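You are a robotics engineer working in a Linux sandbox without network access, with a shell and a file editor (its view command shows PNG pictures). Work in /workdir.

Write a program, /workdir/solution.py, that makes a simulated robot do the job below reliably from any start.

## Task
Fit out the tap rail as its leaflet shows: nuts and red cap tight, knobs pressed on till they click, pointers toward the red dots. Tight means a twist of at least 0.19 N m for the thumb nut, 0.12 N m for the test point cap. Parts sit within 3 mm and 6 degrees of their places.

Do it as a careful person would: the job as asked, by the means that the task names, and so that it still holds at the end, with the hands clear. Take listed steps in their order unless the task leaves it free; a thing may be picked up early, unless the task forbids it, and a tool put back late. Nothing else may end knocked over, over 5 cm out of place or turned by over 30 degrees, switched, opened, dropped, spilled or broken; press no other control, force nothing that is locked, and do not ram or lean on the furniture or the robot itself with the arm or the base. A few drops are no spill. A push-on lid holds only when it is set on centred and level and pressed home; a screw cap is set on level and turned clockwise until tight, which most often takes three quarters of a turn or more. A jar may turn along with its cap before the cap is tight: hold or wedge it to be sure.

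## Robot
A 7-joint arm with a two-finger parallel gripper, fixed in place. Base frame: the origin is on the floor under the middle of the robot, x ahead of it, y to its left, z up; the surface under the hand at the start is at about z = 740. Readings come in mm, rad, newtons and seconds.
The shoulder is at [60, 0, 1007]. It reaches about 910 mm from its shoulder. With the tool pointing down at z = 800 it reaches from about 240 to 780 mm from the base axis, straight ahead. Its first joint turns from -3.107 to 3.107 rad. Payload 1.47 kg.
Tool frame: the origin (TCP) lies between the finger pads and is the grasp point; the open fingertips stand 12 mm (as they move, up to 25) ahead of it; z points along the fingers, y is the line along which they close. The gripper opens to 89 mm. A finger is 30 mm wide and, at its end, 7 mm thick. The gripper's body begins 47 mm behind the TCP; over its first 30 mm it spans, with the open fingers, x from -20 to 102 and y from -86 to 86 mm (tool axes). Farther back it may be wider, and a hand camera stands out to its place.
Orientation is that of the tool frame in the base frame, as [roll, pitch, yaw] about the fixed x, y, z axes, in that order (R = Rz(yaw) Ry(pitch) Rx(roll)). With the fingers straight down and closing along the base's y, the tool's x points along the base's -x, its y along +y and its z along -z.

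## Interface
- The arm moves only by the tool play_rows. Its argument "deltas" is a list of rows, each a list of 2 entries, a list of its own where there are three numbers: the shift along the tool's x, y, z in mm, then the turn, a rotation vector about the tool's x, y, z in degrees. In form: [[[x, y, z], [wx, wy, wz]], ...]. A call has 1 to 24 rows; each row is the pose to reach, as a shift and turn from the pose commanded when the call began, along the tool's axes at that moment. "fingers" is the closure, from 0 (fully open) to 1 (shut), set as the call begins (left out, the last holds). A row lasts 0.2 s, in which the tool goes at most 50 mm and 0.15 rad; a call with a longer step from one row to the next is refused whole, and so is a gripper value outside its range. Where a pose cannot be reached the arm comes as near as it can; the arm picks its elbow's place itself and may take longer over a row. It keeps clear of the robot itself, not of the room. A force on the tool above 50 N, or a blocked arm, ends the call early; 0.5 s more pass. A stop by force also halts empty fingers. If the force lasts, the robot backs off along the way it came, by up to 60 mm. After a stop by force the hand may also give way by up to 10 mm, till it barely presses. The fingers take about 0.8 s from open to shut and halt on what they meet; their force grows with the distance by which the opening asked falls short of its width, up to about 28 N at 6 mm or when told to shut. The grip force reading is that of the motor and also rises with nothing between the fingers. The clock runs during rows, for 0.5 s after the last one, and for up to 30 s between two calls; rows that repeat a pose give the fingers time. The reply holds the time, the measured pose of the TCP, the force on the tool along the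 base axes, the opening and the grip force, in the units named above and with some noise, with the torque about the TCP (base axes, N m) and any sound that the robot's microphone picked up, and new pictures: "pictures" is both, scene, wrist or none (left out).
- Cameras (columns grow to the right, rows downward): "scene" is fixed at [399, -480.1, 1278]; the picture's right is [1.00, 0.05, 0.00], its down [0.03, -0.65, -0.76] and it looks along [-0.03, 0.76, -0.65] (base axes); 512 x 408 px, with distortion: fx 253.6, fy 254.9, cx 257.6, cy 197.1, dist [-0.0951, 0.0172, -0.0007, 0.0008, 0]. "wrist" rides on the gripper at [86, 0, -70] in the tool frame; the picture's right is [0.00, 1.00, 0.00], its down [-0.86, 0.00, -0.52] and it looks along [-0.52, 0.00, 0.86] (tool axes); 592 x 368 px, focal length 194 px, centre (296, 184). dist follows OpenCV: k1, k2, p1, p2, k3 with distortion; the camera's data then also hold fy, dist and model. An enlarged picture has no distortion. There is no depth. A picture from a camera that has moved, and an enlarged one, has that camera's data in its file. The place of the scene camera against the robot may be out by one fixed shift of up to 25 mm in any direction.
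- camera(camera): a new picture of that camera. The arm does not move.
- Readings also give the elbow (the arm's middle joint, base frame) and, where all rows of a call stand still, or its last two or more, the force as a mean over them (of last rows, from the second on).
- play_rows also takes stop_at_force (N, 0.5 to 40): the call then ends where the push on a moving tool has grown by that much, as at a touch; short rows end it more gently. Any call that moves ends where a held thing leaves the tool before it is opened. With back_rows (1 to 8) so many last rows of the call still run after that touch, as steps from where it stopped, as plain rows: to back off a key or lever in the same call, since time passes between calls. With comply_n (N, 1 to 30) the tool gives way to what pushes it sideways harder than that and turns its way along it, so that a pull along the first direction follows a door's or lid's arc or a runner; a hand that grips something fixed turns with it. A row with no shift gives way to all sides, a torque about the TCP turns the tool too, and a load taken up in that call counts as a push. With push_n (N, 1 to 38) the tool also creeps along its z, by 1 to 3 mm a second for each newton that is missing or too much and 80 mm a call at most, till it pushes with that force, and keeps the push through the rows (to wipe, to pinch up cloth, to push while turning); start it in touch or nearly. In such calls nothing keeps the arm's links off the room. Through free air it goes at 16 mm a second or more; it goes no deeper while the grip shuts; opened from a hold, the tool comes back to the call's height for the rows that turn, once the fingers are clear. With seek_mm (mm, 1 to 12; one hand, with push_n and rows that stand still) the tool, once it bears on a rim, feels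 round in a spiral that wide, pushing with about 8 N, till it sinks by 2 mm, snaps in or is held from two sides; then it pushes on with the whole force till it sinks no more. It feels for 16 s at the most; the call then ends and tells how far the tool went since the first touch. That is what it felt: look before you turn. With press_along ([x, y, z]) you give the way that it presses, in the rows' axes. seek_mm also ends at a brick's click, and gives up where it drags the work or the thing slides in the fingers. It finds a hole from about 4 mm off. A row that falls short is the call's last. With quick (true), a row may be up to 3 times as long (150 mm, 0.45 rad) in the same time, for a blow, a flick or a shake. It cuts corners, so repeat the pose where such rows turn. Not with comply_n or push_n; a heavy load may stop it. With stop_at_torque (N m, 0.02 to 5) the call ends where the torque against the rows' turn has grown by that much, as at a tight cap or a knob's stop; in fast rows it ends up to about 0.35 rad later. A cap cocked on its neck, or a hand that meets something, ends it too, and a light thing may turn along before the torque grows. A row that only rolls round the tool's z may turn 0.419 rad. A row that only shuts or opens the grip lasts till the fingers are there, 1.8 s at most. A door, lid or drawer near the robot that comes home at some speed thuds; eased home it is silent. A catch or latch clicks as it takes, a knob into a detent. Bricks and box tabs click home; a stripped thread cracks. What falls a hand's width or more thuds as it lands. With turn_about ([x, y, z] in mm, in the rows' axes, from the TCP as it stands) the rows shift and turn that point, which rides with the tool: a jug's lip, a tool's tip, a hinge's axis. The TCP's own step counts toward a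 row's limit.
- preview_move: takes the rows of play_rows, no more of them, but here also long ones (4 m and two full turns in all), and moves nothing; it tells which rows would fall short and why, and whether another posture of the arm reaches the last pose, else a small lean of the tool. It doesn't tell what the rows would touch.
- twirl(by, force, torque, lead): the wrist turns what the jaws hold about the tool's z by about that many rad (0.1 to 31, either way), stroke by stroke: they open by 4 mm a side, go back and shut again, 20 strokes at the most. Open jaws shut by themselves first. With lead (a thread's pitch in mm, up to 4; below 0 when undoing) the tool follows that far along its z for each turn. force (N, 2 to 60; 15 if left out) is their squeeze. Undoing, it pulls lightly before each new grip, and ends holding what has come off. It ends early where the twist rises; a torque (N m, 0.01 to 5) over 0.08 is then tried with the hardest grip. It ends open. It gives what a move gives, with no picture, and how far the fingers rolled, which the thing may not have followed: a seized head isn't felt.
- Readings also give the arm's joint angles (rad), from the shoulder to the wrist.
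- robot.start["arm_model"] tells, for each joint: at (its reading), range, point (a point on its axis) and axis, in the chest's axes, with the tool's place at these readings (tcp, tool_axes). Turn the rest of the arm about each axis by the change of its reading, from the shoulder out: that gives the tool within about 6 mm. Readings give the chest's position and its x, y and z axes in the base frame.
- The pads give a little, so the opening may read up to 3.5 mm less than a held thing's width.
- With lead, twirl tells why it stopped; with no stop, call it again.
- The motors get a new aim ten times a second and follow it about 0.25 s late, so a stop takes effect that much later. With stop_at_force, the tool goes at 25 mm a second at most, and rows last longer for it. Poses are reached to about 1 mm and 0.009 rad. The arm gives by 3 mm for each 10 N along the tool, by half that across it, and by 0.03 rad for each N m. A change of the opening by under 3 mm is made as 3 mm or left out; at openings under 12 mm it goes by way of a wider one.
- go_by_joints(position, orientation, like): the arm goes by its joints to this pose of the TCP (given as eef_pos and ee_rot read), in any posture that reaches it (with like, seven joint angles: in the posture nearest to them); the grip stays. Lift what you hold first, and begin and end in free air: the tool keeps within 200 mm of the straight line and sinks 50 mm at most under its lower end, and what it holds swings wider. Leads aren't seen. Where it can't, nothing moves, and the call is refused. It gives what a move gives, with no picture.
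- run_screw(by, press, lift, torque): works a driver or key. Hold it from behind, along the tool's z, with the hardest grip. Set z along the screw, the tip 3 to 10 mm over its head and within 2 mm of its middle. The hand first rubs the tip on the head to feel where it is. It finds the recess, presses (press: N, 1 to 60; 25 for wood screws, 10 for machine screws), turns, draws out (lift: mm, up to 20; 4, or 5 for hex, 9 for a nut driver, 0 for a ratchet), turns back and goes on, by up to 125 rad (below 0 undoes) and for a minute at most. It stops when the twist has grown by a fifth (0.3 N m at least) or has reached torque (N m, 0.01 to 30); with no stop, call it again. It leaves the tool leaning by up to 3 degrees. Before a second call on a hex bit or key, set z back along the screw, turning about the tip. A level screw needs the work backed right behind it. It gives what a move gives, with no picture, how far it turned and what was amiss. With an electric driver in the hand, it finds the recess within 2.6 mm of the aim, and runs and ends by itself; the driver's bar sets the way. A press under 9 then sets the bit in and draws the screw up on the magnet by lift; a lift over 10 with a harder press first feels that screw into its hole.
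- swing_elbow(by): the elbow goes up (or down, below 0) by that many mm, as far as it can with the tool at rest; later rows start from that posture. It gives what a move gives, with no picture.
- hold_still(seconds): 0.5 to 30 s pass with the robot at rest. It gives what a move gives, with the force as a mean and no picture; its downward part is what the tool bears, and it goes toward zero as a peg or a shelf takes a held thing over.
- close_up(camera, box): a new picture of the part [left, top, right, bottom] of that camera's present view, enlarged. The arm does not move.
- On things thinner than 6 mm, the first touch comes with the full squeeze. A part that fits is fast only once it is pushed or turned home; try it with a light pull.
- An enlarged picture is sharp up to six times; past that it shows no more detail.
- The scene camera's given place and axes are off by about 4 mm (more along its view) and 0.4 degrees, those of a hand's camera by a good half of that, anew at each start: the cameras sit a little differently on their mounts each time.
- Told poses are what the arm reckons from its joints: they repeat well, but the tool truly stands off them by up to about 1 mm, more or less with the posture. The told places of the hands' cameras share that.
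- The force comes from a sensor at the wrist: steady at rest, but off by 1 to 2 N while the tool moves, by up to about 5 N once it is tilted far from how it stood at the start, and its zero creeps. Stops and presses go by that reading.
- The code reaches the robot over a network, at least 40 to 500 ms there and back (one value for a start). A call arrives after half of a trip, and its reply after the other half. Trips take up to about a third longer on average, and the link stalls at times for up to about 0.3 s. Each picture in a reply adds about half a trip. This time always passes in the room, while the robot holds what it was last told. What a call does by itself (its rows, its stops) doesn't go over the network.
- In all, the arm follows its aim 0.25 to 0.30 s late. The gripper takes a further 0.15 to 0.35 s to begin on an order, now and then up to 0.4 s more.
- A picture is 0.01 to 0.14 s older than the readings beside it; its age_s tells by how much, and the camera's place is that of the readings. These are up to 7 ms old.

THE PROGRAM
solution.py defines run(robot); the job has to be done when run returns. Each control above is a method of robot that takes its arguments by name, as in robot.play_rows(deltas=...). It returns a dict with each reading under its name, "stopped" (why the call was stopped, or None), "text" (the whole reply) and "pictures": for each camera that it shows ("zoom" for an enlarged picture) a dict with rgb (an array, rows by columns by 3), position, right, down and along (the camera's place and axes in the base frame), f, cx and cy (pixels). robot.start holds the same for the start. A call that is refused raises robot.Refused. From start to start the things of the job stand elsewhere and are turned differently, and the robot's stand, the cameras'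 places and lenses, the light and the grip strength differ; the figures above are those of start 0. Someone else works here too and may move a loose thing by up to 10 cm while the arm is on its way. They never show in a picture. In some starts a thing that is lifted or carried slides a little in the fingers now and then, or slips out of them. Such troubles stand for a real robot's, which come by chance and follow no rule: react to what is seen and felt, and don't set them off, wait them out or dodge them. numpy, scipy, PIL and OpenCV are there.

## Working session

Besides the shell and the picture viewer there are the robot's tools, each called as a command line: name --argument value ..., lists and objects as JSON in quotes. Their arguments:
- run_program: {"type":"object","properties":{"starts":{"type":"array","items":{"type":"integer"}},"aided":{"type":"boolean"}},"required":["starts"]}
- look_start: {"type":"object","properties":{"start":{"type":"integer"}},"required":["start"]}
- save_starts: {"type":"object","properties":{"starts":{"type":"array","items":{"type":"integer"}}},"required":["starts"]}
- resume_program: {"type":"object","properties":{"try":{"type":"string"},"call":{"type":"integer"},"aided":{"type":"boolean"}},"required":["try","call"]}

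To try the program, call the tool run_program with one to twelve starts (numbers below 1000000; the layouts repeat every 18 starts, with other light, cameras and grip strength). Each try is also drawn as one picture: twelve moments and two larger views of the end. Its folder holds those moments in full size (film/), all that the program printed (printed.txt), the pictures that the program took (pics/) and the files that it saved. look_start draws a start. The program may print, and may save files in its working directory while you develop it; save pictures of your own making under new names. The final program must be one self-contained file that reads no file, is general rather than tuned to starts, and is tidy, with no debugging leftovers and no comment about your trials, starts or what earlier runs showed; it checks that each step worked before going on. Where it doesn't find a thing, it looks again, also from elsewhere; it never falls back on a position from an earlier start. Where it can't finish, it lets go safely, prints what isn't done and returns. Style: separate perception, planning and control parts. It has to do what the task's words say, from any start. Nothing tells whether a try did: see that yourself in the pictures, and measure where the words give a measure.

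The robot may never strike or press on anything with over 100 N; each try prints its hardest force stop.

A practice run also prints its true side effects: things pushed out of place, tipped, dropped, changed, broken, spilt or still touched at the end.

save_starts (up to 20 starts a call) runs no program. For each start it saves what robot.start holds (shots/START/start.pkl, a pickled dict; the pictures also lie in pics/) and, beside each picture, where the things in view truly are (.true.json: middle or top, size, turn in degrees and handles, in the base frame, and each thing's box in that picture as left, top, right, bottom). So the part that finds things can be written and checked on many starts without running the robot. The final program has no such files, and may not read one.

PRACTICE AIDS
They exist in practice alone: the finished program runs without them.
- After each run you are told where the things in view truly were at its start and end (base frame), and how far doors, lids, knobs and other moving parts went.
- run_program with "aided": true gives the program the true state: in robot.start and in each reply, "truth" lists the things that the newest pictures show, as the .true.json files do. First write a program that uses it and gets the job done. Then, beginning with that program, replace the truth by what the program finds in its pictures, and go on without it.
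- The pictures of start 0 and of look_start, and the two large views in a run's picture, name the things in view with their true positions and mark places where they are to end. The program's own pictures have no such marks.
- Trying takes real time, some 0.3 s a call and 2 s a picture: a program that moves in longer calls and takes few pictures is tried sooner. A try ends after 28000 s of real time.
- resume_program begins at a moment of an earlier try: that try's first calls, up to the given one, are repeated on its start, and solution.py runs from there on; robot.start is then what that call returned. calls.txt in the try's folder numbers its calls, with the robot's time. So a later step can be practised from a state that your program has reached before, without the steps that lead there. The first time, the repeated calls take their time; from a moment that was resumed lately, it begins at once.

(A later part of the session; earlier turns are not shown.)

```bash
cd /workdir; cat src/00_head.py src/10_solids.py src/12_things.py
```

```text
"""Fits out the tap rail as its leaflet shows.

Order: red cap, three seals, three taps, three spark switches, the control
panel, two thumb nuts, three bezels, three knobs.

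The file has five parts: geometry, the shapes of the things, perception,
planning and control.  Lengths are in mm, angles in rad, forces in N.
"""
from copy import copy
from dataclasses import dataclass, replace
from functools import cached_property
from itertools import chain, product

import cv2
import numpy as np
from scipy.optimize import least_squares
from scipy.spatial import cKDTree
from scipy.spatial.transform import Rotation

# =============================================================================
# Geometry
# =============================================================================

UP = np.array([0.0, 0.0, 1.0])
DEG = np.pi / 180


def unit(v):
    return v / np.maximum(np.linalg.norm(v, axis=-1, keepdims=True), 1e-9)


def wrap(angle, period=2 * np.pi):
    return (angle + period / 2) % period - period / 2


def turn(rotvec):
    return cv2.Rodrigues(np.array(rotvec, float))[0]


def rotvec_of(matrix):
    return Rotation.from_matrix(matrix).as_rotvec()


def heading(angle):
    return np.array([np.cos(angle), np.sin(angle), 0.0])


def bearing_of(vector):
    return np.arctan2(vector[1], vector[0])


class Pose:
    """A rigid placement: origin p, axes in the columns of R."""

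    def __init__(self, p=(0, 0, 0), R=None):
        self.p = np.array(p, float)
        self.R = np.eye(3) if R is None else np.array(R, float)

    @staticmethod
    def upright(p, yaw=0.0):
        return Pose(p, turn(UP * yaw))

    def __matmul__(self, other):
        return Pose(self.p + self.R @ other.p, self.R @ other.R)

    def inverse(self):
        return Pose(-self.R.T @ self.p, self.R.T)

    def to_world(self, points):
        return np.asarray(points, float) @ self.R.T + self.p

    def to_local(self, points):
        return (np.asarray(points, float) - self.p) @ self.R

    def shifted(self, shift):
        return Pose(self.p + shift, self.R)

    def raised(self, height):
        return self.shifted(UP * height)

    @property
    def yaw(self):
        return bearing_of(self.R[:, 0])

    @property
    def tilt(self):
        return np.arccos(np.clip(self.R[2, 2], -1, 1))


# =============================================================================
# Shapes
# =============================================================================


def polyline_samples(corners, step):
    """Points and tangents along an open polyline, leaving out its corners."""
    points, tangents = [], []
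    for a, b in zip(corners[:-1], corners[1:]):
        n = max(1, int(round(np.linalg.norm(b - a) / step)))
        points.append(a + np.outer((np.arange(n) + 0.5) / n, b - a))
        tangents.append(np.tile(unit(b - a), (n, 1)))
    return np.vstack(points), np.vstack(tangents)


def circle_samples(radius, z, step):
    n = max(12, int(2 * np.pi * radius / step))
    t = np.arange(n) * 2 * np.pi / n
    c, s = np.cos(t), np.sin(t)
    return np.c_[radius * c, radius * s, np.full(n, z)], np.c_[-s, c, np.zeros(n)]


def joined(samples):
    return tuple(np.vstack(x) for x in zip(*samples))


class Lathe:
    """A turned solid.  outer and bore list (radius, z) with z rising."""

    def __init__(self, outer, bore=None, at=Pose(), smooth=()):
        self.outer, self.at = np.array(outer, float), at
        self.bore = None if bore is None else np.array(bore, float)
        rims = [rim for i, rim in enumerate(outer) if i not in smooth] + list(bore or [])
        self.rims = [rim for rim in rims if rim[0] > 0]

    def edges(self, eye, step):
        found = [circle_samples(r, z, step) for r, z in self.rims]
        distance, bearing = np.hypot(*eye[:2]), bearing_of(eye)
        for (r0, z0), (r1, z1) in zip(self.outer[:-1], self.outer[1:]):
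            if z1 - z0 < 2:
                continue
            grazing = (r0 + (r1 - r0) * (eye[2] - z0) / (z1 - z0)) / max(distance, 1e-6)
            for side in (-1, 1) if abs(grazing) < 1 else ():
                out = heading(bearing + side * np.arccos(grazing))
                found.append(polyline_samples([out * r0 + UP * z0, out * r1 + UP * z1], step))
        return joined(found)

    def holds(self, points, skin):
        r, z = np.hypot(points[..., 0], points[..., 1]), points[..., 2]
        inside = (z > self.outer[0, 1] + skin) & (z < self.outer[-1, 1] - skin)
        inside &= r < np.interp(z, self.outer[:, 1], self.outer[:, 0]) - skin
        if self.bore is not None:
            inside &= r > np.interp(z, self.bore[:, 1], self.bore[:, 0], -1, -1) + skin
        return inside


class Prism:
    """A convex outline (counter-clockwise) drawn out from z0 to z1."""

    def __init__(self, outline, z0, z1, at=Pose()):
        self.outline, self.z0, self.z1, self.at = np.array(outline, float), z0, z1, at
        sides = unit(np.roll(self.outline, -1, 0) - self.outline)
        self.normals = np.c_[sides[:, 1], -sides[:, 0]]
        self.offsets = (self.normals * self.outline).sum(1)

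    def edges(self, eye, step):
        ring = np.vstack([self.outline, self.outline[:1]])
        found = [polyline_samples(np.c_[ring, np.full(len(ring), z)], step) for z in (self.z0, self.z1)]
        if self.z1 - self.z0 > 2:
            found += [polyline_samples(np.array([[x, y, self.z0], [x, y, self.z1]]), step)
                      for x, y in self.outline]
        return joined(found)

    def holds(self, points, skin):
        inside = (points[..., 2] > self.z0 + skin) & (points[..., 2] < self.z1 - skin)
        return inside & (points[..., :2] @ self.normals.T < self.offsets - skin).all(-1)


class Mark:
    """A closed outline printed on a face: it shows, and hides nothing."""

    def __init__(self, outline, z, at=Pose()):
        ring = np.array(list(outline) + [outline[0]], float)
        self.ring, self.at = np.c_[ring, np.full(len(ring), z)], at

    def edges(self, eye, step):
        return polyline_samples(self.ring, step)

    def holds(self, points, skin):
        return np.zeros(points.shape[:-1], bool)


def rectangle(x0, x1, y0, y1):
    return [(x0, y0), (x1, y0), (x1, y1), (x0, y1)]


def polygon(radius, sides, phase=0.0, x=0.0, y=0.0):
    t = phase + np.arange(sides) * 2 * np.pi / sides
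    return list(zip(x + radius * np.cos(t), y + radius * np.sin(t)))


def box(x0, x1, y0, y1, z0, z1, at=Pose()):
    return Prism(rectangle(x0, x1, y0, y1), z0, z1, at)


class Shape:
    """A thing made of solids, each at its place in the thing's frame."""

    RAY_STEPS = np.r_[0.5, 1, 1.5, 2.2, 3:20:1.5, 20:90:3.0]

    def __init__(self, solids, step=1.2):
        self.solids, self.step = solids, step

    def holds(self, points, skin=0.0):
        inside = np.zeros(points.shape[:-1], bool)
        for solid in self.solids:
            inside |= solid.holds(solid.at.to_local(points), skin)
        return inside

    def hides(self, points, eye, skin=0.15):
        rays = points[:, None] + unit(eye - points)[:, None] * self.RAY_STEPS[:, None]
        return self.holds(rays, skin).any(1)

    def visible_edges(self, eye, coarseness=1.0):
        """Points on the edges that the eye sees, and their tangents."""
        found = []
        for solid in self.solids:
            points, tangents = solid.edges(solid.at.to_local(eye), self.step * coarseness)
            found.append((solid.at.to_world(points), tangents @ solid.at.R.T))
        points, tangents = joined(found)
        seen = ~self.hides(points, eye)
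        return points[seen], tangents[seen]

    def placed(self, pose):
        """The solids of this shape, moved to a pose."""
        solids = [copy(solid) for solid in self.solids]
        for solid in solids:
            solid.at = pose @ solid.at
        return solids

    @cached_property
    def surface(self):
        """Points on the shape's edges, flanks and top faces."""
        found = []
        for solid in self.solids:
            edges = np.unique(np.vstack([solid.edges(eye, 2.0)[0] for eye in 1000 * np.eye(3)]), axis=0)
            low, high = edges.min(0), edges.max(0)
            x, y = np.meshgrid(np.arange(low[0], high[0], 4.0), np.arange(low[1], high[1], 4.0))
            top = np.c_[x.ravel(), y.ravel(), np.full(x.size, high[2] - 0.1)]
            found.append(solid.at.to_world(np.vstack([edges, top[solid.holds(top, 0)]])))
        return np.vstack(found)


# The rail's frame: origin on the bench under the middle nipple, x toward the
# test point, y toward the forks.  A part's frame: origin in the middle of its
# foot, axes as the rail's once the part is fitted.

TAP_XS = (-70.0, 0.0, 70.0)
POST_XS = (-112.0, 122.0)
TEST_POINT_X = 178.0
BOARD = box(-175, 205, -35, 52.5, 0, 10)
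TUBE = box(-160, 194, -11.5, 11.5, 10, 32)
ALONG_Y = turn([-np.pi / 2, 0, 0])


def nipple(x):
    return [Lathe([(4.35, 32), (4.35, 49.6), (3.0, 51.3)], [(2.05, 51.3)], Pose([x, 0, 0]))]


def fork(x):
    return [box(x - 11, x + 11, 30, 36, 10, 52.5), box(x - 11, x - 5.3, 30, 36, 52.5, 66),
            box(x + 5.3, x + 11, 30, 36, 52.5, 66)]


def post(x):
    return [Prism(polygon(7.55, 6, np.pi / 6), 32, 77.7, Pose([x, 0, 0])),
            Lathe([(2.85, 77.7), (2.85, 91.4), (2.05, 92.2)], at=Pose([x, 0, 0]))]


def test_point(x):
    return [Prism(polygon(10.2, 6, np.pi / 6), 32, 41, Pose([x, 0, 0])),
            Lathe([(4.9, 41), (4.9, 49.2), (3.95, 50.2)], at=Pose([x, 0, 0]))]


def bore_mark(radius, z):
    """The mouth of a blind bore.  It alone tells which way up its part is, so its many corners give it weight."""
    return Mark(polygon(radius, 140), z)


RAIL = Shape([BOARD, TUBE, *test_point(TEST_POINT_X), *post(POST_XS[0]), *post(POST_XS[1]),
              *(solid for x in TAP_XS for solid in nipple(x) + fork(x))], step=2.5)

CAP = Shape([Lathe([(11.6, 0.1), (11.6, 14.4), (10.8, 15.2)], smooth=[1]), bore_mark(5.5, 0.1)], 0.8)
SEAL = Shape([Lathe([(9, 0.4), (9, 7.3), (8.4, 8)], [(4.85, 0), (4.85, 7.35), (5.5, 8)])], 0.7)
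TAP_BODY = Shape([Lathe([(11.7, 0), (11.7, 12.3)]), box(-11.6, 11.6, -12.5, 12.5, 12.3, 25.5),
                  Lathe([(3.9, 25.5), (3.9, 70.9), (2.5, 72.3)])])
TAP = Shape([*TAP_BODY.solids,
             Prism(polygon(7, 6, np.pi / 6), 12.5, 22.6, Pose([0, 0, 18.1], ALONG_Y)),
             Lathe([(4.35, 22.6), (4.35, 40.6)], [(2.2, 40.6)], Pose([0, 0, 18.1], ALONG_Y))])
SWITCH = Shape([box(-15.35, 15.35, -12.85, 12.85, 3.9, 12.85), *(Mark(polygon(4.65, 32), z) for z in (3.9, 12.85)),
                box(-15.35, -13.4, -12.85, 12.85, 0, 3.9), box(13.4, 15.35, -12.85, 12.85, 0, 3.9)], 0.9)
RED_DOTS = np.array([(x, 23.35, 10.5) for x in TAP_XS])
PANEL_FACE = Shape([*(Mark(polygon(5.65, 36, 0, x), 10.5) for x in TAP_XS),
                    *(Mark(polygon(3.7, 24, 0, x), 10.5) for x in POST_XS),
                    *(Mark(polygon(3.0, 16, 0, x, y), z) for x, y, z in RED_DOTS)])
PANEL = Shape([box(-130, 140, -27, 27, 8, 10.5), box(-130, 140, -27, -25, 0, 8), box(-130, 140, 25, 27, 0, 8),
               *PANEL_FACE.solids], 4.0)
NUT = Shape([Lathe([(7.5, 0), (7.5, 5.4), (13, 5.41), (13, 13.35), (12.35, 14)],
                   [(3.3, 0), (3.3, 13.35), (3.95, 14)])], 0.8)
BEZEL = Shape([Lathe([(18.5, 0.8), (18.5, 6.8), (17.5, 8)], [(4.6, 0), (4.6, 6.8), (5.45, 8)])], 1.0)
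KNOB = Shape([Lathe([(17, 0.2), (17, 24.1), (15.2, 25.3)], smooth=[2]), bore_mark(4.4, 0.2)], 1.0)
POINTER = Shape([Mark(rectangle(-1.5, 1.5, 0.8, 15.6), 26)], 0.5)


@dataclass(frozen=True, eq=False)
class Kind:
    """A sort of loose part."""

    name: str
    shape: Shape
    colour: str
    face: float           # height of the face by which it is found
    radius: float         # of that face
    height: float
    band: tuple           # the heights between which the fingers may grip it
    rests: tuple          # how it may lie after a fall: its tilt and its turn about its own axis, in degrees
    steady: float         # the tilt, in degrees, from which it comes to stand by itself
    sure: float           # the share of its edges that has to show
    period: float = 0.0   # the turn after which it looks the same; 0 if any turn will do
    turned: bool = True   # whether its outline is the same from all sides

    @property
    def core(self):
        """The middle of its bulk."""
        return min(self.face, self.height / 2) * UP


ON_EDGE, ON_TOP = (90, 0), (180, 0)
CAPS = Kind("red cap", CAP, "red", 15, 11.2, 15.2, (1, 14), (ON_EDGE, ON_TOP), 31, 0.4)
SEALS = Kind("seal", SEAL, "green", 8, 8.8, 8, (0.5, 7.5), (ON_EDGE,), 35, 0.45)
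TAPS = Kind("tap", TAP, "brass", 22, 13, 72.3, (30, 66), ((95, 0), (95, 90), (95, 180)), 4, 0.3, 2 * np.pi, False)
SWITCHES = Kind("spark switch", SWITCH, "blue", 12.85, 14, 12.85, (4, 12.5), (ON_EDGE, (90, 90), ON_TOP), 31, 0.45,
                np.pi, False)
PANELS = Kind("control panel", PANEL, "grey", 10.5, 27, 10.5, (0, 10.5), (), 0, 0.53, 2 * np.pi, False)
NUTS = Kind("thumb nut", NUT, "grey", 14, 12.7, 14, (5.5, 13.5), ((44, 0), ON_EDGE, ON_TOP), 20, 0.5)
BEZELS = Kind("bezel", BEZEL, "grey", 8, 18, 8, (0.5, 7.5), (ON_EDGE,), 35, 0.5)
KNOBS = Kind("knob", KNOB, "grey", 24.5, 16.6, 26, (1, 24), (ON_EDGE, ON_TOP), 31, 0.5, 2 * np.pi)
KINDS = (CAPS, SEALS, TAPS, SWITCHES, PANELS, NUTS, BEZELS, KNOBS)

# The twist (N m) that makes a threaded part tight.
TIGHT = {CAPS: 0.12, NUTS: 0.19}


@dataclass(frozen=True, eq=False)
class Seat:
    """Where a part belongs on the rail."""

    kind: Kind
    x: float
    z: float       # of the part's foot when it is home
    entry: float   # of the part's foot when it meets its pin
    pin: Shape     # what it goes on to

    @property
    def pose(self):
        return Pose([self.x, 0, self.z])

    @property
    def depth(self):
        return self.entry - self.z

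    @property
    def name(self):
        return f"{self.kind.name} at x = {self.x:.0f} on the rail"


SPINDLE_TOP = 113.7
FITTED_PANEL = box(-130, 140, -27, 27, 70.9, 81.4)


def spindles(*xs):
    return Shape([Lathe([(3.9, SPINDLE_TOP - 22), (3.9, SPINDLE_TOP - 1.4), (2.5, SPINDLE_TOP)], at=Pose([x, 0, 0]))
                  for x in xs], 0.6)


# In the leaflet's order.
SEATS = [Seat(CAPS, TEST_POINT_X, 41.4, 50.2, Shape(test_point(TEST_POINT_X), 0.6)),
         *(Seat(SEALS, x, 33.2, 51.3, Shape(nipple(x), 0.6)) for x in TAP_XS),
         *(Seat(TAPS, x, 41.4, 51.3, Shape(nipple(x), 0.6)) for x in TAP_XS),
         *(Seat(SWITCHES, x, 63.3, SPINDLE_TOP - 3.9, spindles(x)) for x in TAP_XS),
         Seat(PANELS, 0, FITTED_PANEL.z0, SPINDLE_TOP - 8, spindles(*TAP_XS)),
         *(Seat(NUTS, x, 81.3, 92.2, Shape(post(x)[1:], 0.5)) for x in POST_XS),
         *(Seat(BEZELS, x, 81.5, SPINDLE_TOP, spindles(x)) for x in TAP_XS),
         *(Seat(KNOBS, x, 93.7, SPINDLE_TOP, spindles(x)) for x in TAP_XS)]
```

```bash
cd /workdir; cat src/20_view.py src/24_rail.py
```

```text
# =============================================================================
# Perception
# =============================================================================


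def told_pose(picture):
    axes = np.c_[picture["right"], picture["down"], picture["along"]]
    return Pose(picture["position"], Rotation.from_matrix(axes).as_matrix())


class View:
    """A picture with the pose of its camera (x right, y down, z along the view).

    screens lists the shapes, with their poses, that stand in front of what is looked for.
    """

    def __init__(self, picture, camera=None, tool=None):
        self.rgb = np.asarray(picture["rgb"])
        self.camera, self.tool = camera or told_pose(picture), tool
        self.f = picture["f"]
        self.centre = np.array([picture["cx"], picture["cy"]]) - 0.5
        self.size = np.array(self.rgb.shape[1::-1])
        self.screens = []

    def project(self, points):
        local = self.camera.to_local(points)
        return self.centre + self.f * local[..., :2] / np.maximum(local[..., 2:], 1.0)

    def shows(self, pixels, border=3):
        return ((pixels > border) & (pixels < self.size - 1 - border)).all(-1)

    def on_level(self, pixels, z):
        """Where the rays through these pixels meet the level z."""
        flat = (np.asarray(pixels, float) - self.centre) / self.f
        rays = np.concatenate([flat, np.ones(flat.shape[:-1] + (1,))], -1) @ self.camera.R.T
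        return self.camera.p + rays * (z - self.camera.p[2]) / np.minimum(rays[..., 2:], -1e-3)

    def colours(self, points):
        return sample(self.smooth, self.project(points))

    @cached_property
    def smooth(self):
        return cv2.GaussianBlur(self.rgb.astype(np.float32), (0, 0), 1.2)

    @cached_property
    def edges(self):
        return EdgeMap(self.rgb)


def sample(image, pixels):
    """Bilinear samples of an image at pixels of any shape."""
    shape = pixels.shape[:-1]
    flat = pixels.reshape(-1, 2).astype(np.float32)
    padded = np.resize(flat, (-(-len(flat) // 1024) * 1024, 2)).reshape(-1, 1024, 2)
    values = cv2.remap(image, padded, None, cv2.INTER_LINEAR, borderMode=cv2.BORDER_REPLICATE)
    return values.reshape((-1,) + image.shape[2:])[:len(flat)].reshape(shape + image.shape[2:])


class EdgeMap:
    """Colour gradients of a picture, in units of its grain."""

    BINS = 12
    CLEAR = 4.0

    def __init__(self, rgb):
        image = cv2.GaussianBlur(np.sqrt(rgb.astype(np.float32) + 6), (0, 0), 1.1)
        self.gx = cv2.Sobel(image, cv2.CV_32F, 1, 0)
        self.gy = cv2.Sobel(image, cv2.CV_32F, 0, 1)
        grain = np.percentile(np.sqrt((self.gx ** 2 + self.gy ** 2).sum(2)), 40) + 0.1
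        self.gx /= grain
        self.gy /= grain
        self._maps = {}

    def strength(self, across, along):
        """0 to 1: how clearly a gradient marks an edge that runs the expected way."""
        clear = np.maximum(across - 2 * along, 0)
        return clear / (clear + self.CLEAR ** 2)

    def crossings(self, pixels, normals, reach, keep=5):
        """The edges met along each normal: their offsets in pixels and their strengths."""
        offsets = np.arange(-reach - 1, reach + 1.1, 0.5)
        tangents = np.c_[-normals[:, 1], normals[:, 0]]
        line = pixels[:, None] + normals[:, None] * offsets[:, None]
        strip = line[:, :, None] + tangents[:, None, None] * np.array([-2.0, 0, 2])[:, None]
        gx, gy = sample(self.gx, strip).mean(2), sample(self.gy, strip).mean(2)
        nx, ny = normals[:, 0, None, None], normals[:, 1, None, None]
        across = ((gx * nx + gy * ny) ** 2).sum(2)
        along = ((gy * nx - gx * ny) ** 2).sum(2)
        before, here, after = across[:, :-2], across[:, 1:-1], across[:, 2:]
        weight = self.strength(here, along[:, 1:-1]) * ((here > before) & (here >= after))
        where = offsets[1:-1] + 0.25 * (after - before) / np.maximum(2 * here - before - after, 1e-6)
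        best = np.argsort(-weight, 1)[:, :keep]
        return np.take_along_axis(where, best, 1), np.take_along_axis(weight, best, 1)

    def by_direction(self, blur):
        """One map of nearby edge strength for each direction of the normal."""
        if blur not in self._maps:
            maps = []
            disc = cv2.getStructuringElement(cv2.MORPH_ELLIPSE, (2 * blur - 1, 2 * blur - 1))
            for angle in np.arange(self.BINS) * np.pi / self.BINS:
                c, s = np.float32(np.cos(angle)), np.float32(np.sin(angle))
                plain = self.strength(((self.gx * c + self.gy * s) ** 2).sum(2),
                                      ((self.gy * c - self.gx * s) ** 2).sum(2))
                maps.append(cv2.GaussianBlur(cv2.dilate(plain, disc), (0, 0), 0.7 * blur))
            self._maps[blur] = np.pad(np.array(maps), ((0, 0), (1, 1), (1, 1)))
        return self._maps[blur]


def outline_in(view, shape, pose, coarseness=1.0):
    """A shape's visible edge points (in its frame), their pixels and the normals there."""
    points, tangents = shape.visible_edges(pose.to_local(view.camera.p), coarseness)
    world = pose.to_world(points)
    pixels = view.project(world)
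    along = unit(view.project(pose.to_world(points + 0.1 * tangents)) - pixels)
    keep = view.shows(pixels)
    for screen, place in view.screens:
        keep &= ~screen.hides(place.to_local(world), place.to_local(view.camera.p), -0.5)
    return points[keep], pixels[keep], np.c_[-along[:, 1], along[:, 0]][keep]


def search(views, shape, poses, shifts):
    """Tries each pose with each shift.  Returns (score, pose) of each pose's best shift, best first."""
    spacing = np.sort(np.linalg.norm(shifts - shifts[len(shifts) // 2], axis=1))[min(1, len(shifts) - 1)]
    results = []
    for pose in poses:
        hits = [np.zeros((len(shifts), 0))]
        for view in views:
            scale = view.f / np.linalg.norm(poses[0].p - view.camera.p)
            maps = view.edges.by_direction(int(np.clip(round(0.5 * spacing * scale), 1, 6)))
            points, _, normals = outline_in(view, shape, pose, 1.5)
            bins = np.round(np.arctan2(normals[:, 1], normals[:, 0]) / np.pi * EdgeMap.BINS).astype(int)
            pixels = view.project(pose.to_world(points) + shifts[:, None])
            u, v = np.moveaxis(np.clip(np.round(pixels).astype(int) + 1, 0, view.size + 1), -1, 0)
            hits.append(maps[bins % EdgeMap.BINS, v, u])
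        hits = np.hstack(hits)
        if hits.shape[1] >= 12:
            scores = hits.mean(1)
            results.append((scores.max(), pose.shifted(shifts[scores.argmax()])))
    return sorted(results, key=lambda result: -result[0])


def grid(first, second, reach, step):
    """Shifts that fill a square spanned by two directions."""
    n = int(np.ceil(reach / step))
    a, b = np.meshgrid(*[np.arange(-n, n + 1) * step] * 2)
    return np.outer(a.ravel(), first) + np.outer(b.ravel(), second)


def refine(views, shape, pose, slack, axes=np.eye(3), prior=None, blur=3.0):
    """Pulls a shape's edges onto those in the views.  Returns (share of edges matched, pose).

    slack gives the spread about prior for three shifts (mm) and three turns (rad) along axes.
    """
    prior = prior or pose
    slack = np.maximum(slack, 1e-5)
    matched = 0.0
    for widths in (np.geomspace(blur, 1.5, 5), np.geomspace(1.5, 0.9, 5)):
        data = []
        for view in views:
            points, pixels, normals = outline_in(view, shape, pose)
            if len(points):
                data.append((view, points, pixels, normals,
                             *view.edges.crossings(pixels, normals, np.ceil(2.5 * widths[0]))))
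        if not data:
            return 0.0, pose
        for width in widths:
            off_prior = np.r_[axes.T @ (pose.p - prior.p), axes.T @ rotvec_of(pose.R @ prior.R.T)]
            stiffness, pull, hits = np.diag(slack ** -2.0), -off_prior / slack ** 2, []
            for view, points, pixels, normals, offsets, strengths in data:
                world = pose.to_world(points)
                now = view.project(world)
                gaps = offsets - ((now - pixels) * normals).sum(1)[:, None]
                near = strengths * np.exp(-0.5 * (gaps / width) ** 2)
                share = near / (near.sum(1, keepdims=True) + 0.25)
                nudges = [np.broadcast_to(a, world.shape) for a in axes.T]
                nudges += [np.cross(a, world - pose.p) for a in axes.T]
                jacobian = np.stack([((view.project(world + 1e-3 * n) - now) * normals).sum(1)
                                     for n in nudges], 1) / 1e-3
                trust = 0.15 / width ** 2
                stiffness = stiffness + trust * jacobian.T @ (jacobian * share.sum(1)[:, None])
                pull = pull + trust * jacobian.T @ (share * gaps).sum(1)
                hits.append((strengths * np.exp(-0.5 * (gaps / 1.5) ** 2)).max(1))
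            step = np.linalg.solve(stiffness, pull)
            pose = Pose(pose.p + axes @ step[:3], turn(axes @ step[3:]) @ pose.R)
            matched = np.concatenate(hits).mean()
    return matched, pose


class Plan:
    """A square grid of cells over the bench, in the axes of a pose."""

    def __init__(self, frame, xs, ys, cell):
        self.frame, self.cell = frame, cell
        x, y = np.meshgrid(np.arange(*xs, cell), np.arange(*ys, cell))
        self.points = frame.to_world(np.stack([x, y, np.zeros_like(x)], -1))

    @staticmethod
    def under(view, frame, cell):
        """The grid over the piece of bench that a view shows."""
        middle = frame.to_local(view.on_level(view.size / 2, frame.p[2]))
        corners = frame.to_local(view.on_level(view.size * np.array([(0, 0), (1, 0), (0, 1), (1, 1)]), frame.p[2]))
        low, high = np.maximum(corners.min(0), middle - 380), np.minimum(corners.max(0), middle + 380)
        return Plan(frame, (low[0], high[0]), (low[1], high[1]), cell)

    def picture(self, view, height=0.0):
        """The view as it falls on the level at this height, and where it covers the grid."""
        points = self.points + UP * height
        pixels = view.project(points)
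        covered = view.shows(pixels) & (view.camera.to_local(points)[..., 2] > 10)
        fine = self.cell * view.f / abs(view.camera.p[2] - points[0, 0, 2])
        smooth = cv2.GaussianBlur(view.rgb.astype(np.float32), (0, 0), max(0.6, 0.35 * fine))
        return sample(smooth, pixels), covered


def tints(rgb):
    """Log brightness, redness (red over green) and yellowness (green over blue)."""
    red, green, blue = np.moveaxis(np.log(rgb + 4.0), -1, 0)
    return (red + green + blue) / 3, red - green, green - blue


def wood_tint(rgb):
    """The redness and yellowness of the bench's wood, from colours of which many are the bench's."""
    _, red, yellow = tints(np.reshape(rgb, (-1, 3)).astype(np.float32))
    woody = (red > 0.1) & (red < 0.55) & (yellow > 0.22) & (yellow < 0.95)
    return np.array([np.median(red[woody]), np.median(yellow[woody])]) if woody.any() else np.array([0.3, 0.55])


def guess_rails(view, bench, count):
    """Likely poses of the rail near a point of the bench: long dark boards in reach, with bare wood on both sides."""
    plan = Plan(Pose(bench), (-800, 800), (-800, 800), 6.0)
    away = np.linalg.norm(plan.points - bench, axis=-1)
    possible = (away < 620) & (abs(np.linalg.norm(plan.points[..., :2], axis=-1) - 590) < 180)
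    rgb, covered = plan.picture(view, 10)
    light, red, yellow = tints(rgb)
    tint = wood_tint(rgb[covered & (away < 200)])
    wood = ((abs(red - tint[0]) < 0.09) & (abs(yellow - tint[1]) < 0.15) & covered).astype(np.float32)
    around = cv2.blur(light * wood, (41, 41)) / (cv2.blur(wood, (41, 41)) + 1e-3)
    dark = np.clip((around - light) / 0.4, 0, 1) * covered
    u, v = np.meshgrid(*[np.arange(-36, 37) * plan.cell] * 2)
    found = []
    for yaw in np.arange(0, 180, 4) * DEG:
        along, across = u * np.cos(yaw) + v * np.sin(yaw), v * np.cos(yaw) - u * np.sin(yaw)

        def mean(image, inside):
            return cv2.filter2D(image.astype(np.float32), -1, (inside / inside.sum()).astype(np.float32))

        long = abs(along) < 190
        score = mean(dark, long & (abs(across) < 44)) - mean(dark, (abs(along) < 215) & (abs(across) < 70)) * 0.8
        for side in (-1, 1):
            score *= np.maximum(mean(wood * (1 - dark), long & (abs(side * across - 62) < 14)), 0) ** 0.5
        best = np.unravel_index((score * possible).argmax(), score.shape)
        found.append((score[best], plan.points[best], yaw))
    guesses = []
    for score, middle, yaw in sorted(found, key=lambda f: -f[0]):
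        if len(guesses) < count and all(np.linalg.norm(middle - g.p) > 80 for g in guesses):
            guesses.append(Pose.upright(middle, yaw))
    return guesses


def fit_rail(view, guess):
    """The rail's pose from a view from above, given a rough guess of its middle.  Returns (score, pose)."""
    board_middle = np.append(BOARD.outline.mean(0), 0)
    poses = [Pose.upright(guess.p - turn(UP * yaw) @ board_middle, yaw)
             for flip in (0, np.pi) for yaw in guess.yaw + flip + np.arange(-8, 9, 2) * DEG]
    results = search([view], RAIL, poses, grid(heading(guess.yaw), heading(guess.yaw + np.pi / 2), 70, 4))
    if not results:
        return 0.0, guess
    fits = [refine([view], RAIL, pose, np.array([8, 8, 3, 0, 0, 0.1]), blur=4) for _, pose in results[:3]]
    return max(fits, key=lambda fit: fit[0])


def calibrate(views, rail):
    """Finds how the camera sits off its assumed place, from the nipples seen from several sides.

    Returns the camera's error, the rail's pose and the misfit that is left (mm).
    """
    sightings = []
    for view in views:
        across = view.camera.R
        results = search([view], RAIL, [rail], grid(across[:, 0], across[:, 1], 12, 1.0))
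        if not results:
            continue
        _, seen = refine([view], RAIL, results[0][1], np.array([2, 2, 3, 0.005, 0.005, 0.01]), across, blur=4)
        for x in TAP_XS:
            tip = np.array([x, 0, 51.3])
            if view.shows(view.project(seen.to_world(tip)), 25):
                score, pose = refine([view], Shape(nipple(x), 0.6), seen, np.array([1, 1, 0, 0, 0, 0]), across)
                if score > 0.35:
                    sightings.append((view, tip, view.project(pose.to_world(tip))))
    if len(sightings) < 8:
        return Pose(), rail, np.inf
    spread = np.array([2.5] * 3 + [0.005] * 3 + [10, 10, 10, 0.001, 0.001, 0.05])

    def unpack(values):
        v = values * spread
        return Pose(v[:3], turn(v[3:6])), Pose(rail.p + v[6:9], turn(v[9:]) @ rail.R)

    def misfits(values):
        error, pose = unpack(values)
        gaps = []
        for view, tip, pixel in sightings:
            local = (view.camera @ error).to_local(pose.to_world(tip))
            gaps.append(local[:2] - (pixel - view.centre) / view.f * local[2])
        return np.r_[np.ravel(gaps) / 0.2, values]

    best = least_squares(misfits, np.zeros(12), loss="soft_l1", f_scale=1.5)
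    error, pose = unpack(best.x)
    return error, Pose.upright(pose.p, pose.yaw), 0.2 * np.percentile(abs(best.fun[:-12]), 75)
```

```bash
cd /workdir; cat src/26_parts.py
```

```text
# Redness and yellowness of each colour, counted from those of the bench's wood.
COLOURS = {"wood": (0, 0), "brass": (0.04, 0.5), "blue": (-0.55, -0.8), "green": (-0.62, 0.03),
           "grey": (-0.21, -0.33), "red": (0.75, -0.27), "orange": (0.35, 0.12)}


def has_colour(rgb, colour, wood):
    _, red, yellow = tints(rgb)
    distances = [(red - wood[0] - r) ** 2 + (yellow - wood[1] - y) ** 2 for r, y in COLOURS.values()]
    return np.argmin(distances, 0) == list(COLOURS).index(colour)


def kernel_mean(image, inside):
    return cv2.filter2D(image.astype(np.float32), -1, (inside / inside.sum()).astype(np.float32),
                        borderType=cv2.BORDER_CONSTANT)


def peaks(score, spacing, least, most):
    """Cells of the highest local maxima."""
    top = cv2.dilate(score, np.ones((2 * spacing + 1,) * 2, np.uint8))
    cells = np.argwhere((score >= top) & (score > least))
    return sorted(map(tuple, cells), key=lambda cell: -score[cell])[:most]


@dataclass(eq=False)
class Part:
    kind: Kind
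    pose: Pose
    score: float = 0.0
    examined: bool = False  # whether it was seen from all sides

    @property
    def stands(self):
        return self.pose.tilt < 20 * DEG

    @property
    def middle(self):
        return self.pose.to_world(self.kind.core)

    @property
    def surface(self):
        return self.pose.to_world(self.kind.shape.surface)

    def distance(self, points):
        """How far points lie beside the part, as seen from above."""
        ends = [(-110, 0, 0), (120, 0, 0)] if self.kind is PANELS else [(0, 0, 0), (0, 0, self.kind.height)]
        first, last = self.pose.to_world(ends)[:, :2]
        way, offsets = unit(last - first), points[..., :2] - first
        along = np.clip(offsets @ way, 0, np.linalg.norm(last - first))
        return np.linalg.norm(offsets - along[..., None] * way, axis=-1) - self.kind.radius

    def overlaps(self, other):
        return min(self.distance(other.middle) - 0.7 * other.kind.radius,
                   other.distance(self.middle) - 0.7 * self.kind.radius) < 0


def at_rest(kind, axes, point):
    """The pose of a part with these axes that lies on the bench with its middle over a point."""
    lowest = (kind.shape.surface @ axes.T)[:, 2].min()
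    return Pose(point - (axes @ kind.core) * [1, 1, 0] - lowest * UP, axes)


class PartFinder:
    """Finds loose parts that stand on the bench, round the rail with what is fitted to it."""

    def __init__(self, rail, assembly, wood):
        self.rail, self.assembly, self.wood = rail, assembly, wood

    def in_sight(self, point, view, border=0.0):
        """Whether a point shows, at least border mm inside the picture."""
        sight = point + np.outer(np.arange(0, 200, 2.0), unit(view.camera.p - point))
        screens = view.screens + [(self.assembly, self.rail)]
        return (view.shows(view.project(point), border * view.f / np.linalg.norm(view.camera.p - point))
                and not any(shape.holds(place.to_local(sight), -2).any() for shape, place in screens))

    def over(self, shelf, points, margin=0.0):
        """Which points lie over a level face of the rail."""
        return shelf.holds(self.rail.to_local(points) * [1, 1, 0] + (shelf.z0 + 5) * UP, -margin)

    def off_board(self, points, margin=0.0):
        return ~self.over(BOARD, points, margin)

    def spots(self, kind, view, shelf=None):
        """Places on the bench, or on a face of the rail, where something of the kind's colour and size stands."""
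        plan = Plan.under(view, self.rail.raised(shelf.z1 if shelf else 0), 1.5)
        rgb, covered = plan.picture(view, kind.face)
        n = int(kind.radius / plan.cell) + 2
        u, v = np.meshgrid(*[np.arange(-n, n + 1) * plan.cell] * 2)
        likeness = has_colour(rgb, kind.colour, self.wood) * 1.0
        if kind in (NUTS, BEZELS):  # bright metal may mirror the bench
            likeness += 0.75 * has_colour(rgb, "wood", self.wood)
        share = kernel_mean(likeness * covered, np.hypot(u, v) < kind.radius)
        rim = abs(np.hypot(u, v) - kind.radius) < 0.6 * plan.cell
        way = np.round(np.arctan2(v, u) / np.pi * EdgeMap.BINS).astype(int) % EdgeMap.BINS
        maps = EdgeMap(rgb).by_direction(1)[:, 1:-1, 1:-1] * covered
        votes = np.mean([kernel_mean(maps[i], rim & (way == i)) for i in np.unique(way[rim])], 0)
        score = share * (votes if kind.colour == "grey" else 0.3 + votes)
        score *= self.over(shelf, plan.points) if shelf else self.off_board(plan.points)
        points = [plan.points[cell] for cell in peaks(score.astype(np.float32), n, 0.2, 14)]
        return [Pose(point, self.rail.R) for point in points
                if self.in_sight(point + kind.face * UP, view, 0.7 * kind.radius)][:8]

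    def oddities(self, kind, view, parts):
        """Places where something small, and none of these parts, stands out from the bench: (score, point)."""
        plan = Plan.under(view, self.rail, 1.5)
        rgb, covered = plan.picture(view, kind.radius)
        if kind.colour == "grey":
            around = cv2.medianBlur(rgb.astype(np.uint8), 51)
            odd = np.clip(abs(np.log((rgb + 4) / (around + 4.0))).max(2) / 0.15 - 0.7, 0, 1)
        else:
            odd = has_colour(rgb, kind.colour, self.wood)
        odd = odd * covered * self.off_board(plan.points, 2)
        for part in parts:
            if kind.colour in ("grey", part.kind.colour):
                shift = (part.middle - view.camera.p) * (part.middle[2] - self.rail.p[2] - kind.radius)
                odd = odd * (part.distance(plan.points + shift / (part.middle[2] - view.camera.p[2])) > 5)
        reach = np.hypot(*np.meshgrid(*[np.arange(-30, 31) * plan.cell] * 2))
        score = kernel_mean(odd, reach < kind.radius) - kernel_mean(odd, abs(reach - kind.radius - 17) < 7)
        return [(score[cell], plan.points[cell] - 0.4 * UP) for cell in peaks(score, 12, 0.15, 12)
                if self.in_sight(plan.points[cell] + kind.radius * UP, view, kind.radius)]

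    def perches(self, kind, view, shelf, parts):
        """Places on a face of the rail where one more part of this kind may lie: (score, point)."""
        taken = [self.rail.to_world(seat.pose.p) for seat in SEATS if seat.kind is kind] + [p.middle for p in parts]
        fits = [self.fit(kind, [view], spot) for spot in self.spots(kind, view, shelf)]
        return [(1.5 * fit.score, np.r_[fit.pose.p[:2], self.rail.p[2] + shelf.z1]) for fit in fits
                if fit.score > 0.7 * kind.sure and fit.distance(np.array(taken)).min() > 2]

    def examine(self, kind, views, point):
        """The part of this kind that lies at a point, whichever way up."""
        fits = []
        for tilt, roll in ((0, 0), *kind.rests):
            lying = turn([0, tilt * DEG, 0]) @ turn(UP * roll * DEG)
            sectors = [[0]] if kind.turned and tilt % 180 == 0 else np.arange(0, 360, 8).reshape(5, -1)
            for yaws in sectors:
                poses = [at_rest(kind, turn(UP * yaw * DEG) @ lying, point) for yaw in yaws]
                for _, pose in search(views, kind.shape, poses, grid(*np.eye(3)[:2], 14, 1.4))[:1]:
                    tip = 0.15 * (tilt % 180 > 0)
                    _, pose = refine(views, kind.shape, pose, np.array([4, 4, 1 + 10 * tip, tip, tip, 0.2]), blur=6)
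                    fits.append((*self.evidence(kind, views, pose), pose))
        _, score, pose = max(fits, key=lambda fit: fit[0], default=(0, 0.0, Pose(point)))
        if kind is KNOBS and pose.tilt < DEG:
            pose = read_pointer(views[0], pose)[1]
        return Part(kind, pose, score, True)

    @staticmethod
    def evidence(kind, views, pose):
        """How much of what the views show a part at this pose explains, and the share of its edges that show."""
        shares = [refine([view], kind.shape, pose, np.array([0.7, 0.7, 0.7, 0, 0, 0]))[0] for view in views]
        counts = np.array([len(outline_in(view, kind.shape, pose)[0]) for view in views])
        return (np.array(shares) - 0.3) @ counts, np.average(shares, weights=counts + 1e-6)

    def panel_spots(self, views):
        plan = Plan(self.rail, (-700, 700), (-550, 400), 4.0)
        grey = np.zeros(plan.points.shape[:2], np.float32)
        for view in views:
            rgb, covered = plan.picture(view, PANELS.face)
            grey = np.maximum(grey, has_colour(rgb, "grey", self.wood) & covered)
        u, v = np.meshgrid(*[np.arange(-42, 43) * plan.cell] * 2)
        yaws, scores = np.arange(0, 180, 3) * DEG, []
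        for yaw in yaws:
            along, across = abs(u * np.cos(yaw) + v * np.sin(yaw)), abs(v * np.cos(yaw) - u * np.sin(yaw))
            inside = (along < 135) & (across < 27)
            scores.append(kernel_mean(grey, inside) - kernel_mean(grey, (along < 155) & (across < 45) & ~inside))
        best = np.max(scores, 0) * self.off_board(plan.points)
        return [Pose.upright(plan.points[cell], self.rail.yaw + yaws[np.argmax(scores, 0)[cell]])
                for cell in peaks(best.astype(np.float32), 15, 0.45, 2)]

    def fit(self, kind, views, guess):
        """The part of this kind that fits best near a guess."""
        view = min(views, key=lambda v: np.linalg.norm(v.project(guess.p) / v.size - [0.5, 0.45]))
        reach, turns = {PANELS: (16, np.arange(-3, 3.1, 1.5)), TAPS: (8, np.arange(0, 360, 12)),
                        SWITCHES: (5, np.arange(0, 180, 12))}.get(kind, (5, [0]))
        poses = [Pose.upright(guess.p, guess.yaw + t * DEG) for t in turns]
        results = search([view], kind.shape, poses, grid(*self.rail.R.T[:2], reach, reach / 8))
        if kind is TAPS:
            results.sort(key=lambda result: -result[0] - 0.4 * self.outlet_shows(view, result[1]))
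        slack = np.array([4, 4, 0.7, 0, 0, 0 if kind.turned else 0.2])
        fits = [refine(views, kind.shape, pose, slack) for _, pose in results[:2]]
        score, pose = max(fits, key=lambda fit: fit[0], default=(0.0, guess))
        if kind is PANELS:
            return self.read_panel(views, view, pose)
        if kind is KNOBS:
            shows, pose = read_pointer(view, pose)
            score *= shows
        return Part(kind, pose, score)

    def read_panel(self, views, view, rough):
        """Settles the panel's place along its length by its holes, and its heading by its red dots."""
        poses = [Pose.upright(rough.p, rough.yaw + flip) for flip in (0, np.pi)]
        fits = search([view], PANEL_FACE, poses, np.outer(np.arange(-90, 90.1, 1.0), rough.R[:, 0]))
        if not fits:
            return Part(PANELS, rough)
        redness, _, pose = max((self.dots_show(view, pose), score, pose) for score, pose in fits)
        score, pose = refine(views, PANEL, pose, np.array([2, 2, 0.7, 0, 0, 0.05]))
        return Part(PANELS, pose, score * (redness > 0.25))

    @staticmethod
    def dots_show(view, pose):
        """How much redder the panel is at its dots than opposite them."""
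        dots, blanks = pose.to_world(RED_DOTS), pose.to_world(RED_DOTS * [1, -1, 1])
        seen = view.shows(view.project(dots)) & view.shows(view.project(blanks))
        return (tints(view.colours(dots))[1] - tints(view.colours(blanks))[1])[seen].mean() if seen.any() else 0.0

    def outlet_shows(self, view, pose):
        """The share of a tap's outlet that is brass in the view; what the tap hides counts half."""
        points = np.array([(x, y, 20.0) for x in (-2, 2) for y in range(24, 40, 2)])
        hidden = TAP_BODY.hides(points, pose.to_local(view.camera.p), -2.0)
        return np.where(hidden, 0.5, has_colour(view.colours(pose.to_world(points)), "brass", self.wood)).mean()

    def stands_free(self, part, view):
        """Whether bare bench or mat shows round most of a part."""
        ring = np.array([heading(a) for a in np.arange(36) * 10 * DEG]) * (part.kind.radius + 7)
        rgb = view.colours(part.pose.p + ring + part.kind.face * UP)
        light = tints(rgb)[0]
        even = abs(light - np.median(light)) < 0.08
        return (has_colour(rgb, "wood", self.wood) | has_colour(rgb, "grey", self.wood) & even).mean() > 0.55

    def find(self, kinds, views):
        """The parts of these kinds that the views show, surest first."""
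        found = []
        for kind in kinds:
            if kind is PANELS:
                found += [self.fit(kind, views, spot) for spot in self.panel_spots(views)]
                continue
            for view in views:
                fits = [self.fit(kind, [view], spot) for spot in self.spots(kind, view)]
                found += [part for part in fits if self.stands_free(part, view)]
        parts = []
        for part in sorted(found, key=lambda part: -part.score - 0.25 * (part.kind is KNOBS)):
            if part.score > part.kind.sure and not any(map(part.overlaps, parts)):
                parts.append(part)
        return parts

    def update(self, parts, kinds, views):
        """A list of parts brought up to date with new views.  Those that have fallen over are kept as they are."""
        tipped = [part for part in parts if not part.stands]
        found = [new for new in self.find(kinds, views) if not any(map(new.overlaps, tipped))]
        for part in parts:
            if not part.stands or any(map(part.overlaps, found)):
                continue
            top = part.pose.p + part.kind.face * UP
            clear = [view for view in views if self.in_sight(top, view, part.kind.radius + 5)]
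            if clear:
                part = self.fit(part.kind, clear[:1], part.pose)
            if part.score > 0.8 * part.kind.sure:
                found.append(part)
        for new in found:
            new.examined = any(old.examined and np.linalg.norm(old.middle - new.middle) < 4 for old in parts)
        return found + tipped

    def clutter(self, views, parts):
        """Points on top of all that is neither bench, rail nor part, taken as higher the wider it is."""
        plan = Plan(self.rail, (-650, 600), (-500, 450), 5.0)
        bare = ~self.off_board(plan.points, 10)
        for view in views:
            rgb, covered = plan.picture(view)
            bare |= covered & has_colour(rgb, "wood", self.wood)
        for part in parts:
            bare |= part.distance(plan.points) < 5 + 0.6 * part.kind.face
        taken = cv2.morphologyEx((~bare).astype(np.uint8), cv2.MORPH_OPEN, np.ones((3, 3), np.uint8))
        depth = cv2.distanceTransform(taken, cv2.DIST_L2, 3) * plan.cell
        keep = (depth > 0) & (depth < 130)
        return plan.points[keep] + np.outer(15 + 2 * depth[keep], UP)


def read_pointer(view, pose):
    """Whether the pointer shows on a standing knob, and the knob's pose turned to match it."""
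    angles = np.arange(0, 360, 3) * DEG
    rays = np.array([heading(a) for a in angles])[:, None] * np.arange(4, 14)[:, None]
    light = np.sort(tints(view.colours(pose.p + KNOBS.height * UP + rays))[0], 1)[:, :7].mean(1)
    rough = Pose.upright(pose.p, angles[light.argmax()] - np.pi / 2)
    score, seen = refine([view], POINTER, rough, np.array([0.8, 0.8, 0, 0, 0, 0.15]), blur=5)
    return score > 0.45 and light.max() - np.median(light) > 0.35, Pose.upright(pose.p, seen.yaw)


def sight_held(view, kind, expected):
    """The pose of the part between the fingers.  Returns (score, pose)."""
    wide = kind is PANELS
    slack = np.array([1.5, 1.5, 1.5 if wide else 0.15, 0.02 * wide, 0.02 * wide, 0 if kind.turned else 0.03])
    score, pose = refine([view], kind.shape, expected, slack, expected.R, blur=8)
    if kind is KNOBS:
        shows, pose = read_pointer(view, pose)
        score *= shows
    return score, pose


def sight_pin(views, assembly, pin, rail):
    """The rail's pose as it shows close to a pin; each finer fit counts only where it is clear."""
    for shape, slack, blur, least in ((assembly, [2, 2, 1], 8, 0.3), (pin, [1, 1, 0.7], 5, 0.4)):
        score, seen = refine(views, shape, rail, np.r_[slack, 0, 0, 0], blur=blur)
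        if score > least and np.linalg.norm((seen.p - rail.p)[:2]) < 1.3 * slack[0]:
            rail = seen
    return rail


def sight_seated(view, seat, rail):
    """The pose of a part on its pin, in the rail's frame.  Returns (score, pose)."""
    kind = seat.kind
    results = search([view], kind.shape, [rail @ seat.pose], np.outer(np.arange(-4, seat.depth + 6, 0.4), UP))
    if not results:
        return 0.0, seat.pose
    score, pose = refine([view], kind.shape, results[0][1], np.array([0.2, 0.2, 2, 0, 0, 0 if kind.turned else 0.05]))
    if kind is KNOBS:
        shows, pose = read_pointer(view, pose)
        score *= shows
    return score, rail.inverse() @ pose


def sight_cocked(view, seat, rail):
    """The pose of a part that hangs askew on the tip of its pin, in the rail's frame.  Returns (score, pose)."""
    tip = rail @ seat.pose.raised(seat.depth - 2)
    poses = [Pose(tip.p, turn(heading(a * DEG) * tilt * DEG) @ tip.R) for a in range(0, 360, 45) for tilt in (14, 30)]
    results = search([view], seat.kind.shape, poses, grid(*view.camera.R.T[:2], 6, 0.6))
    fits = [refine([view], seat.kind.shape, pose, np.array([2, 2, 2, 0.2, 0.2, 0])) for _, pose in results[:3]]
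    score, pose = max(fits, key=lambda fit: fit[0], default=(0.0, tip))
    return score, rail.inverse() @ pose
```

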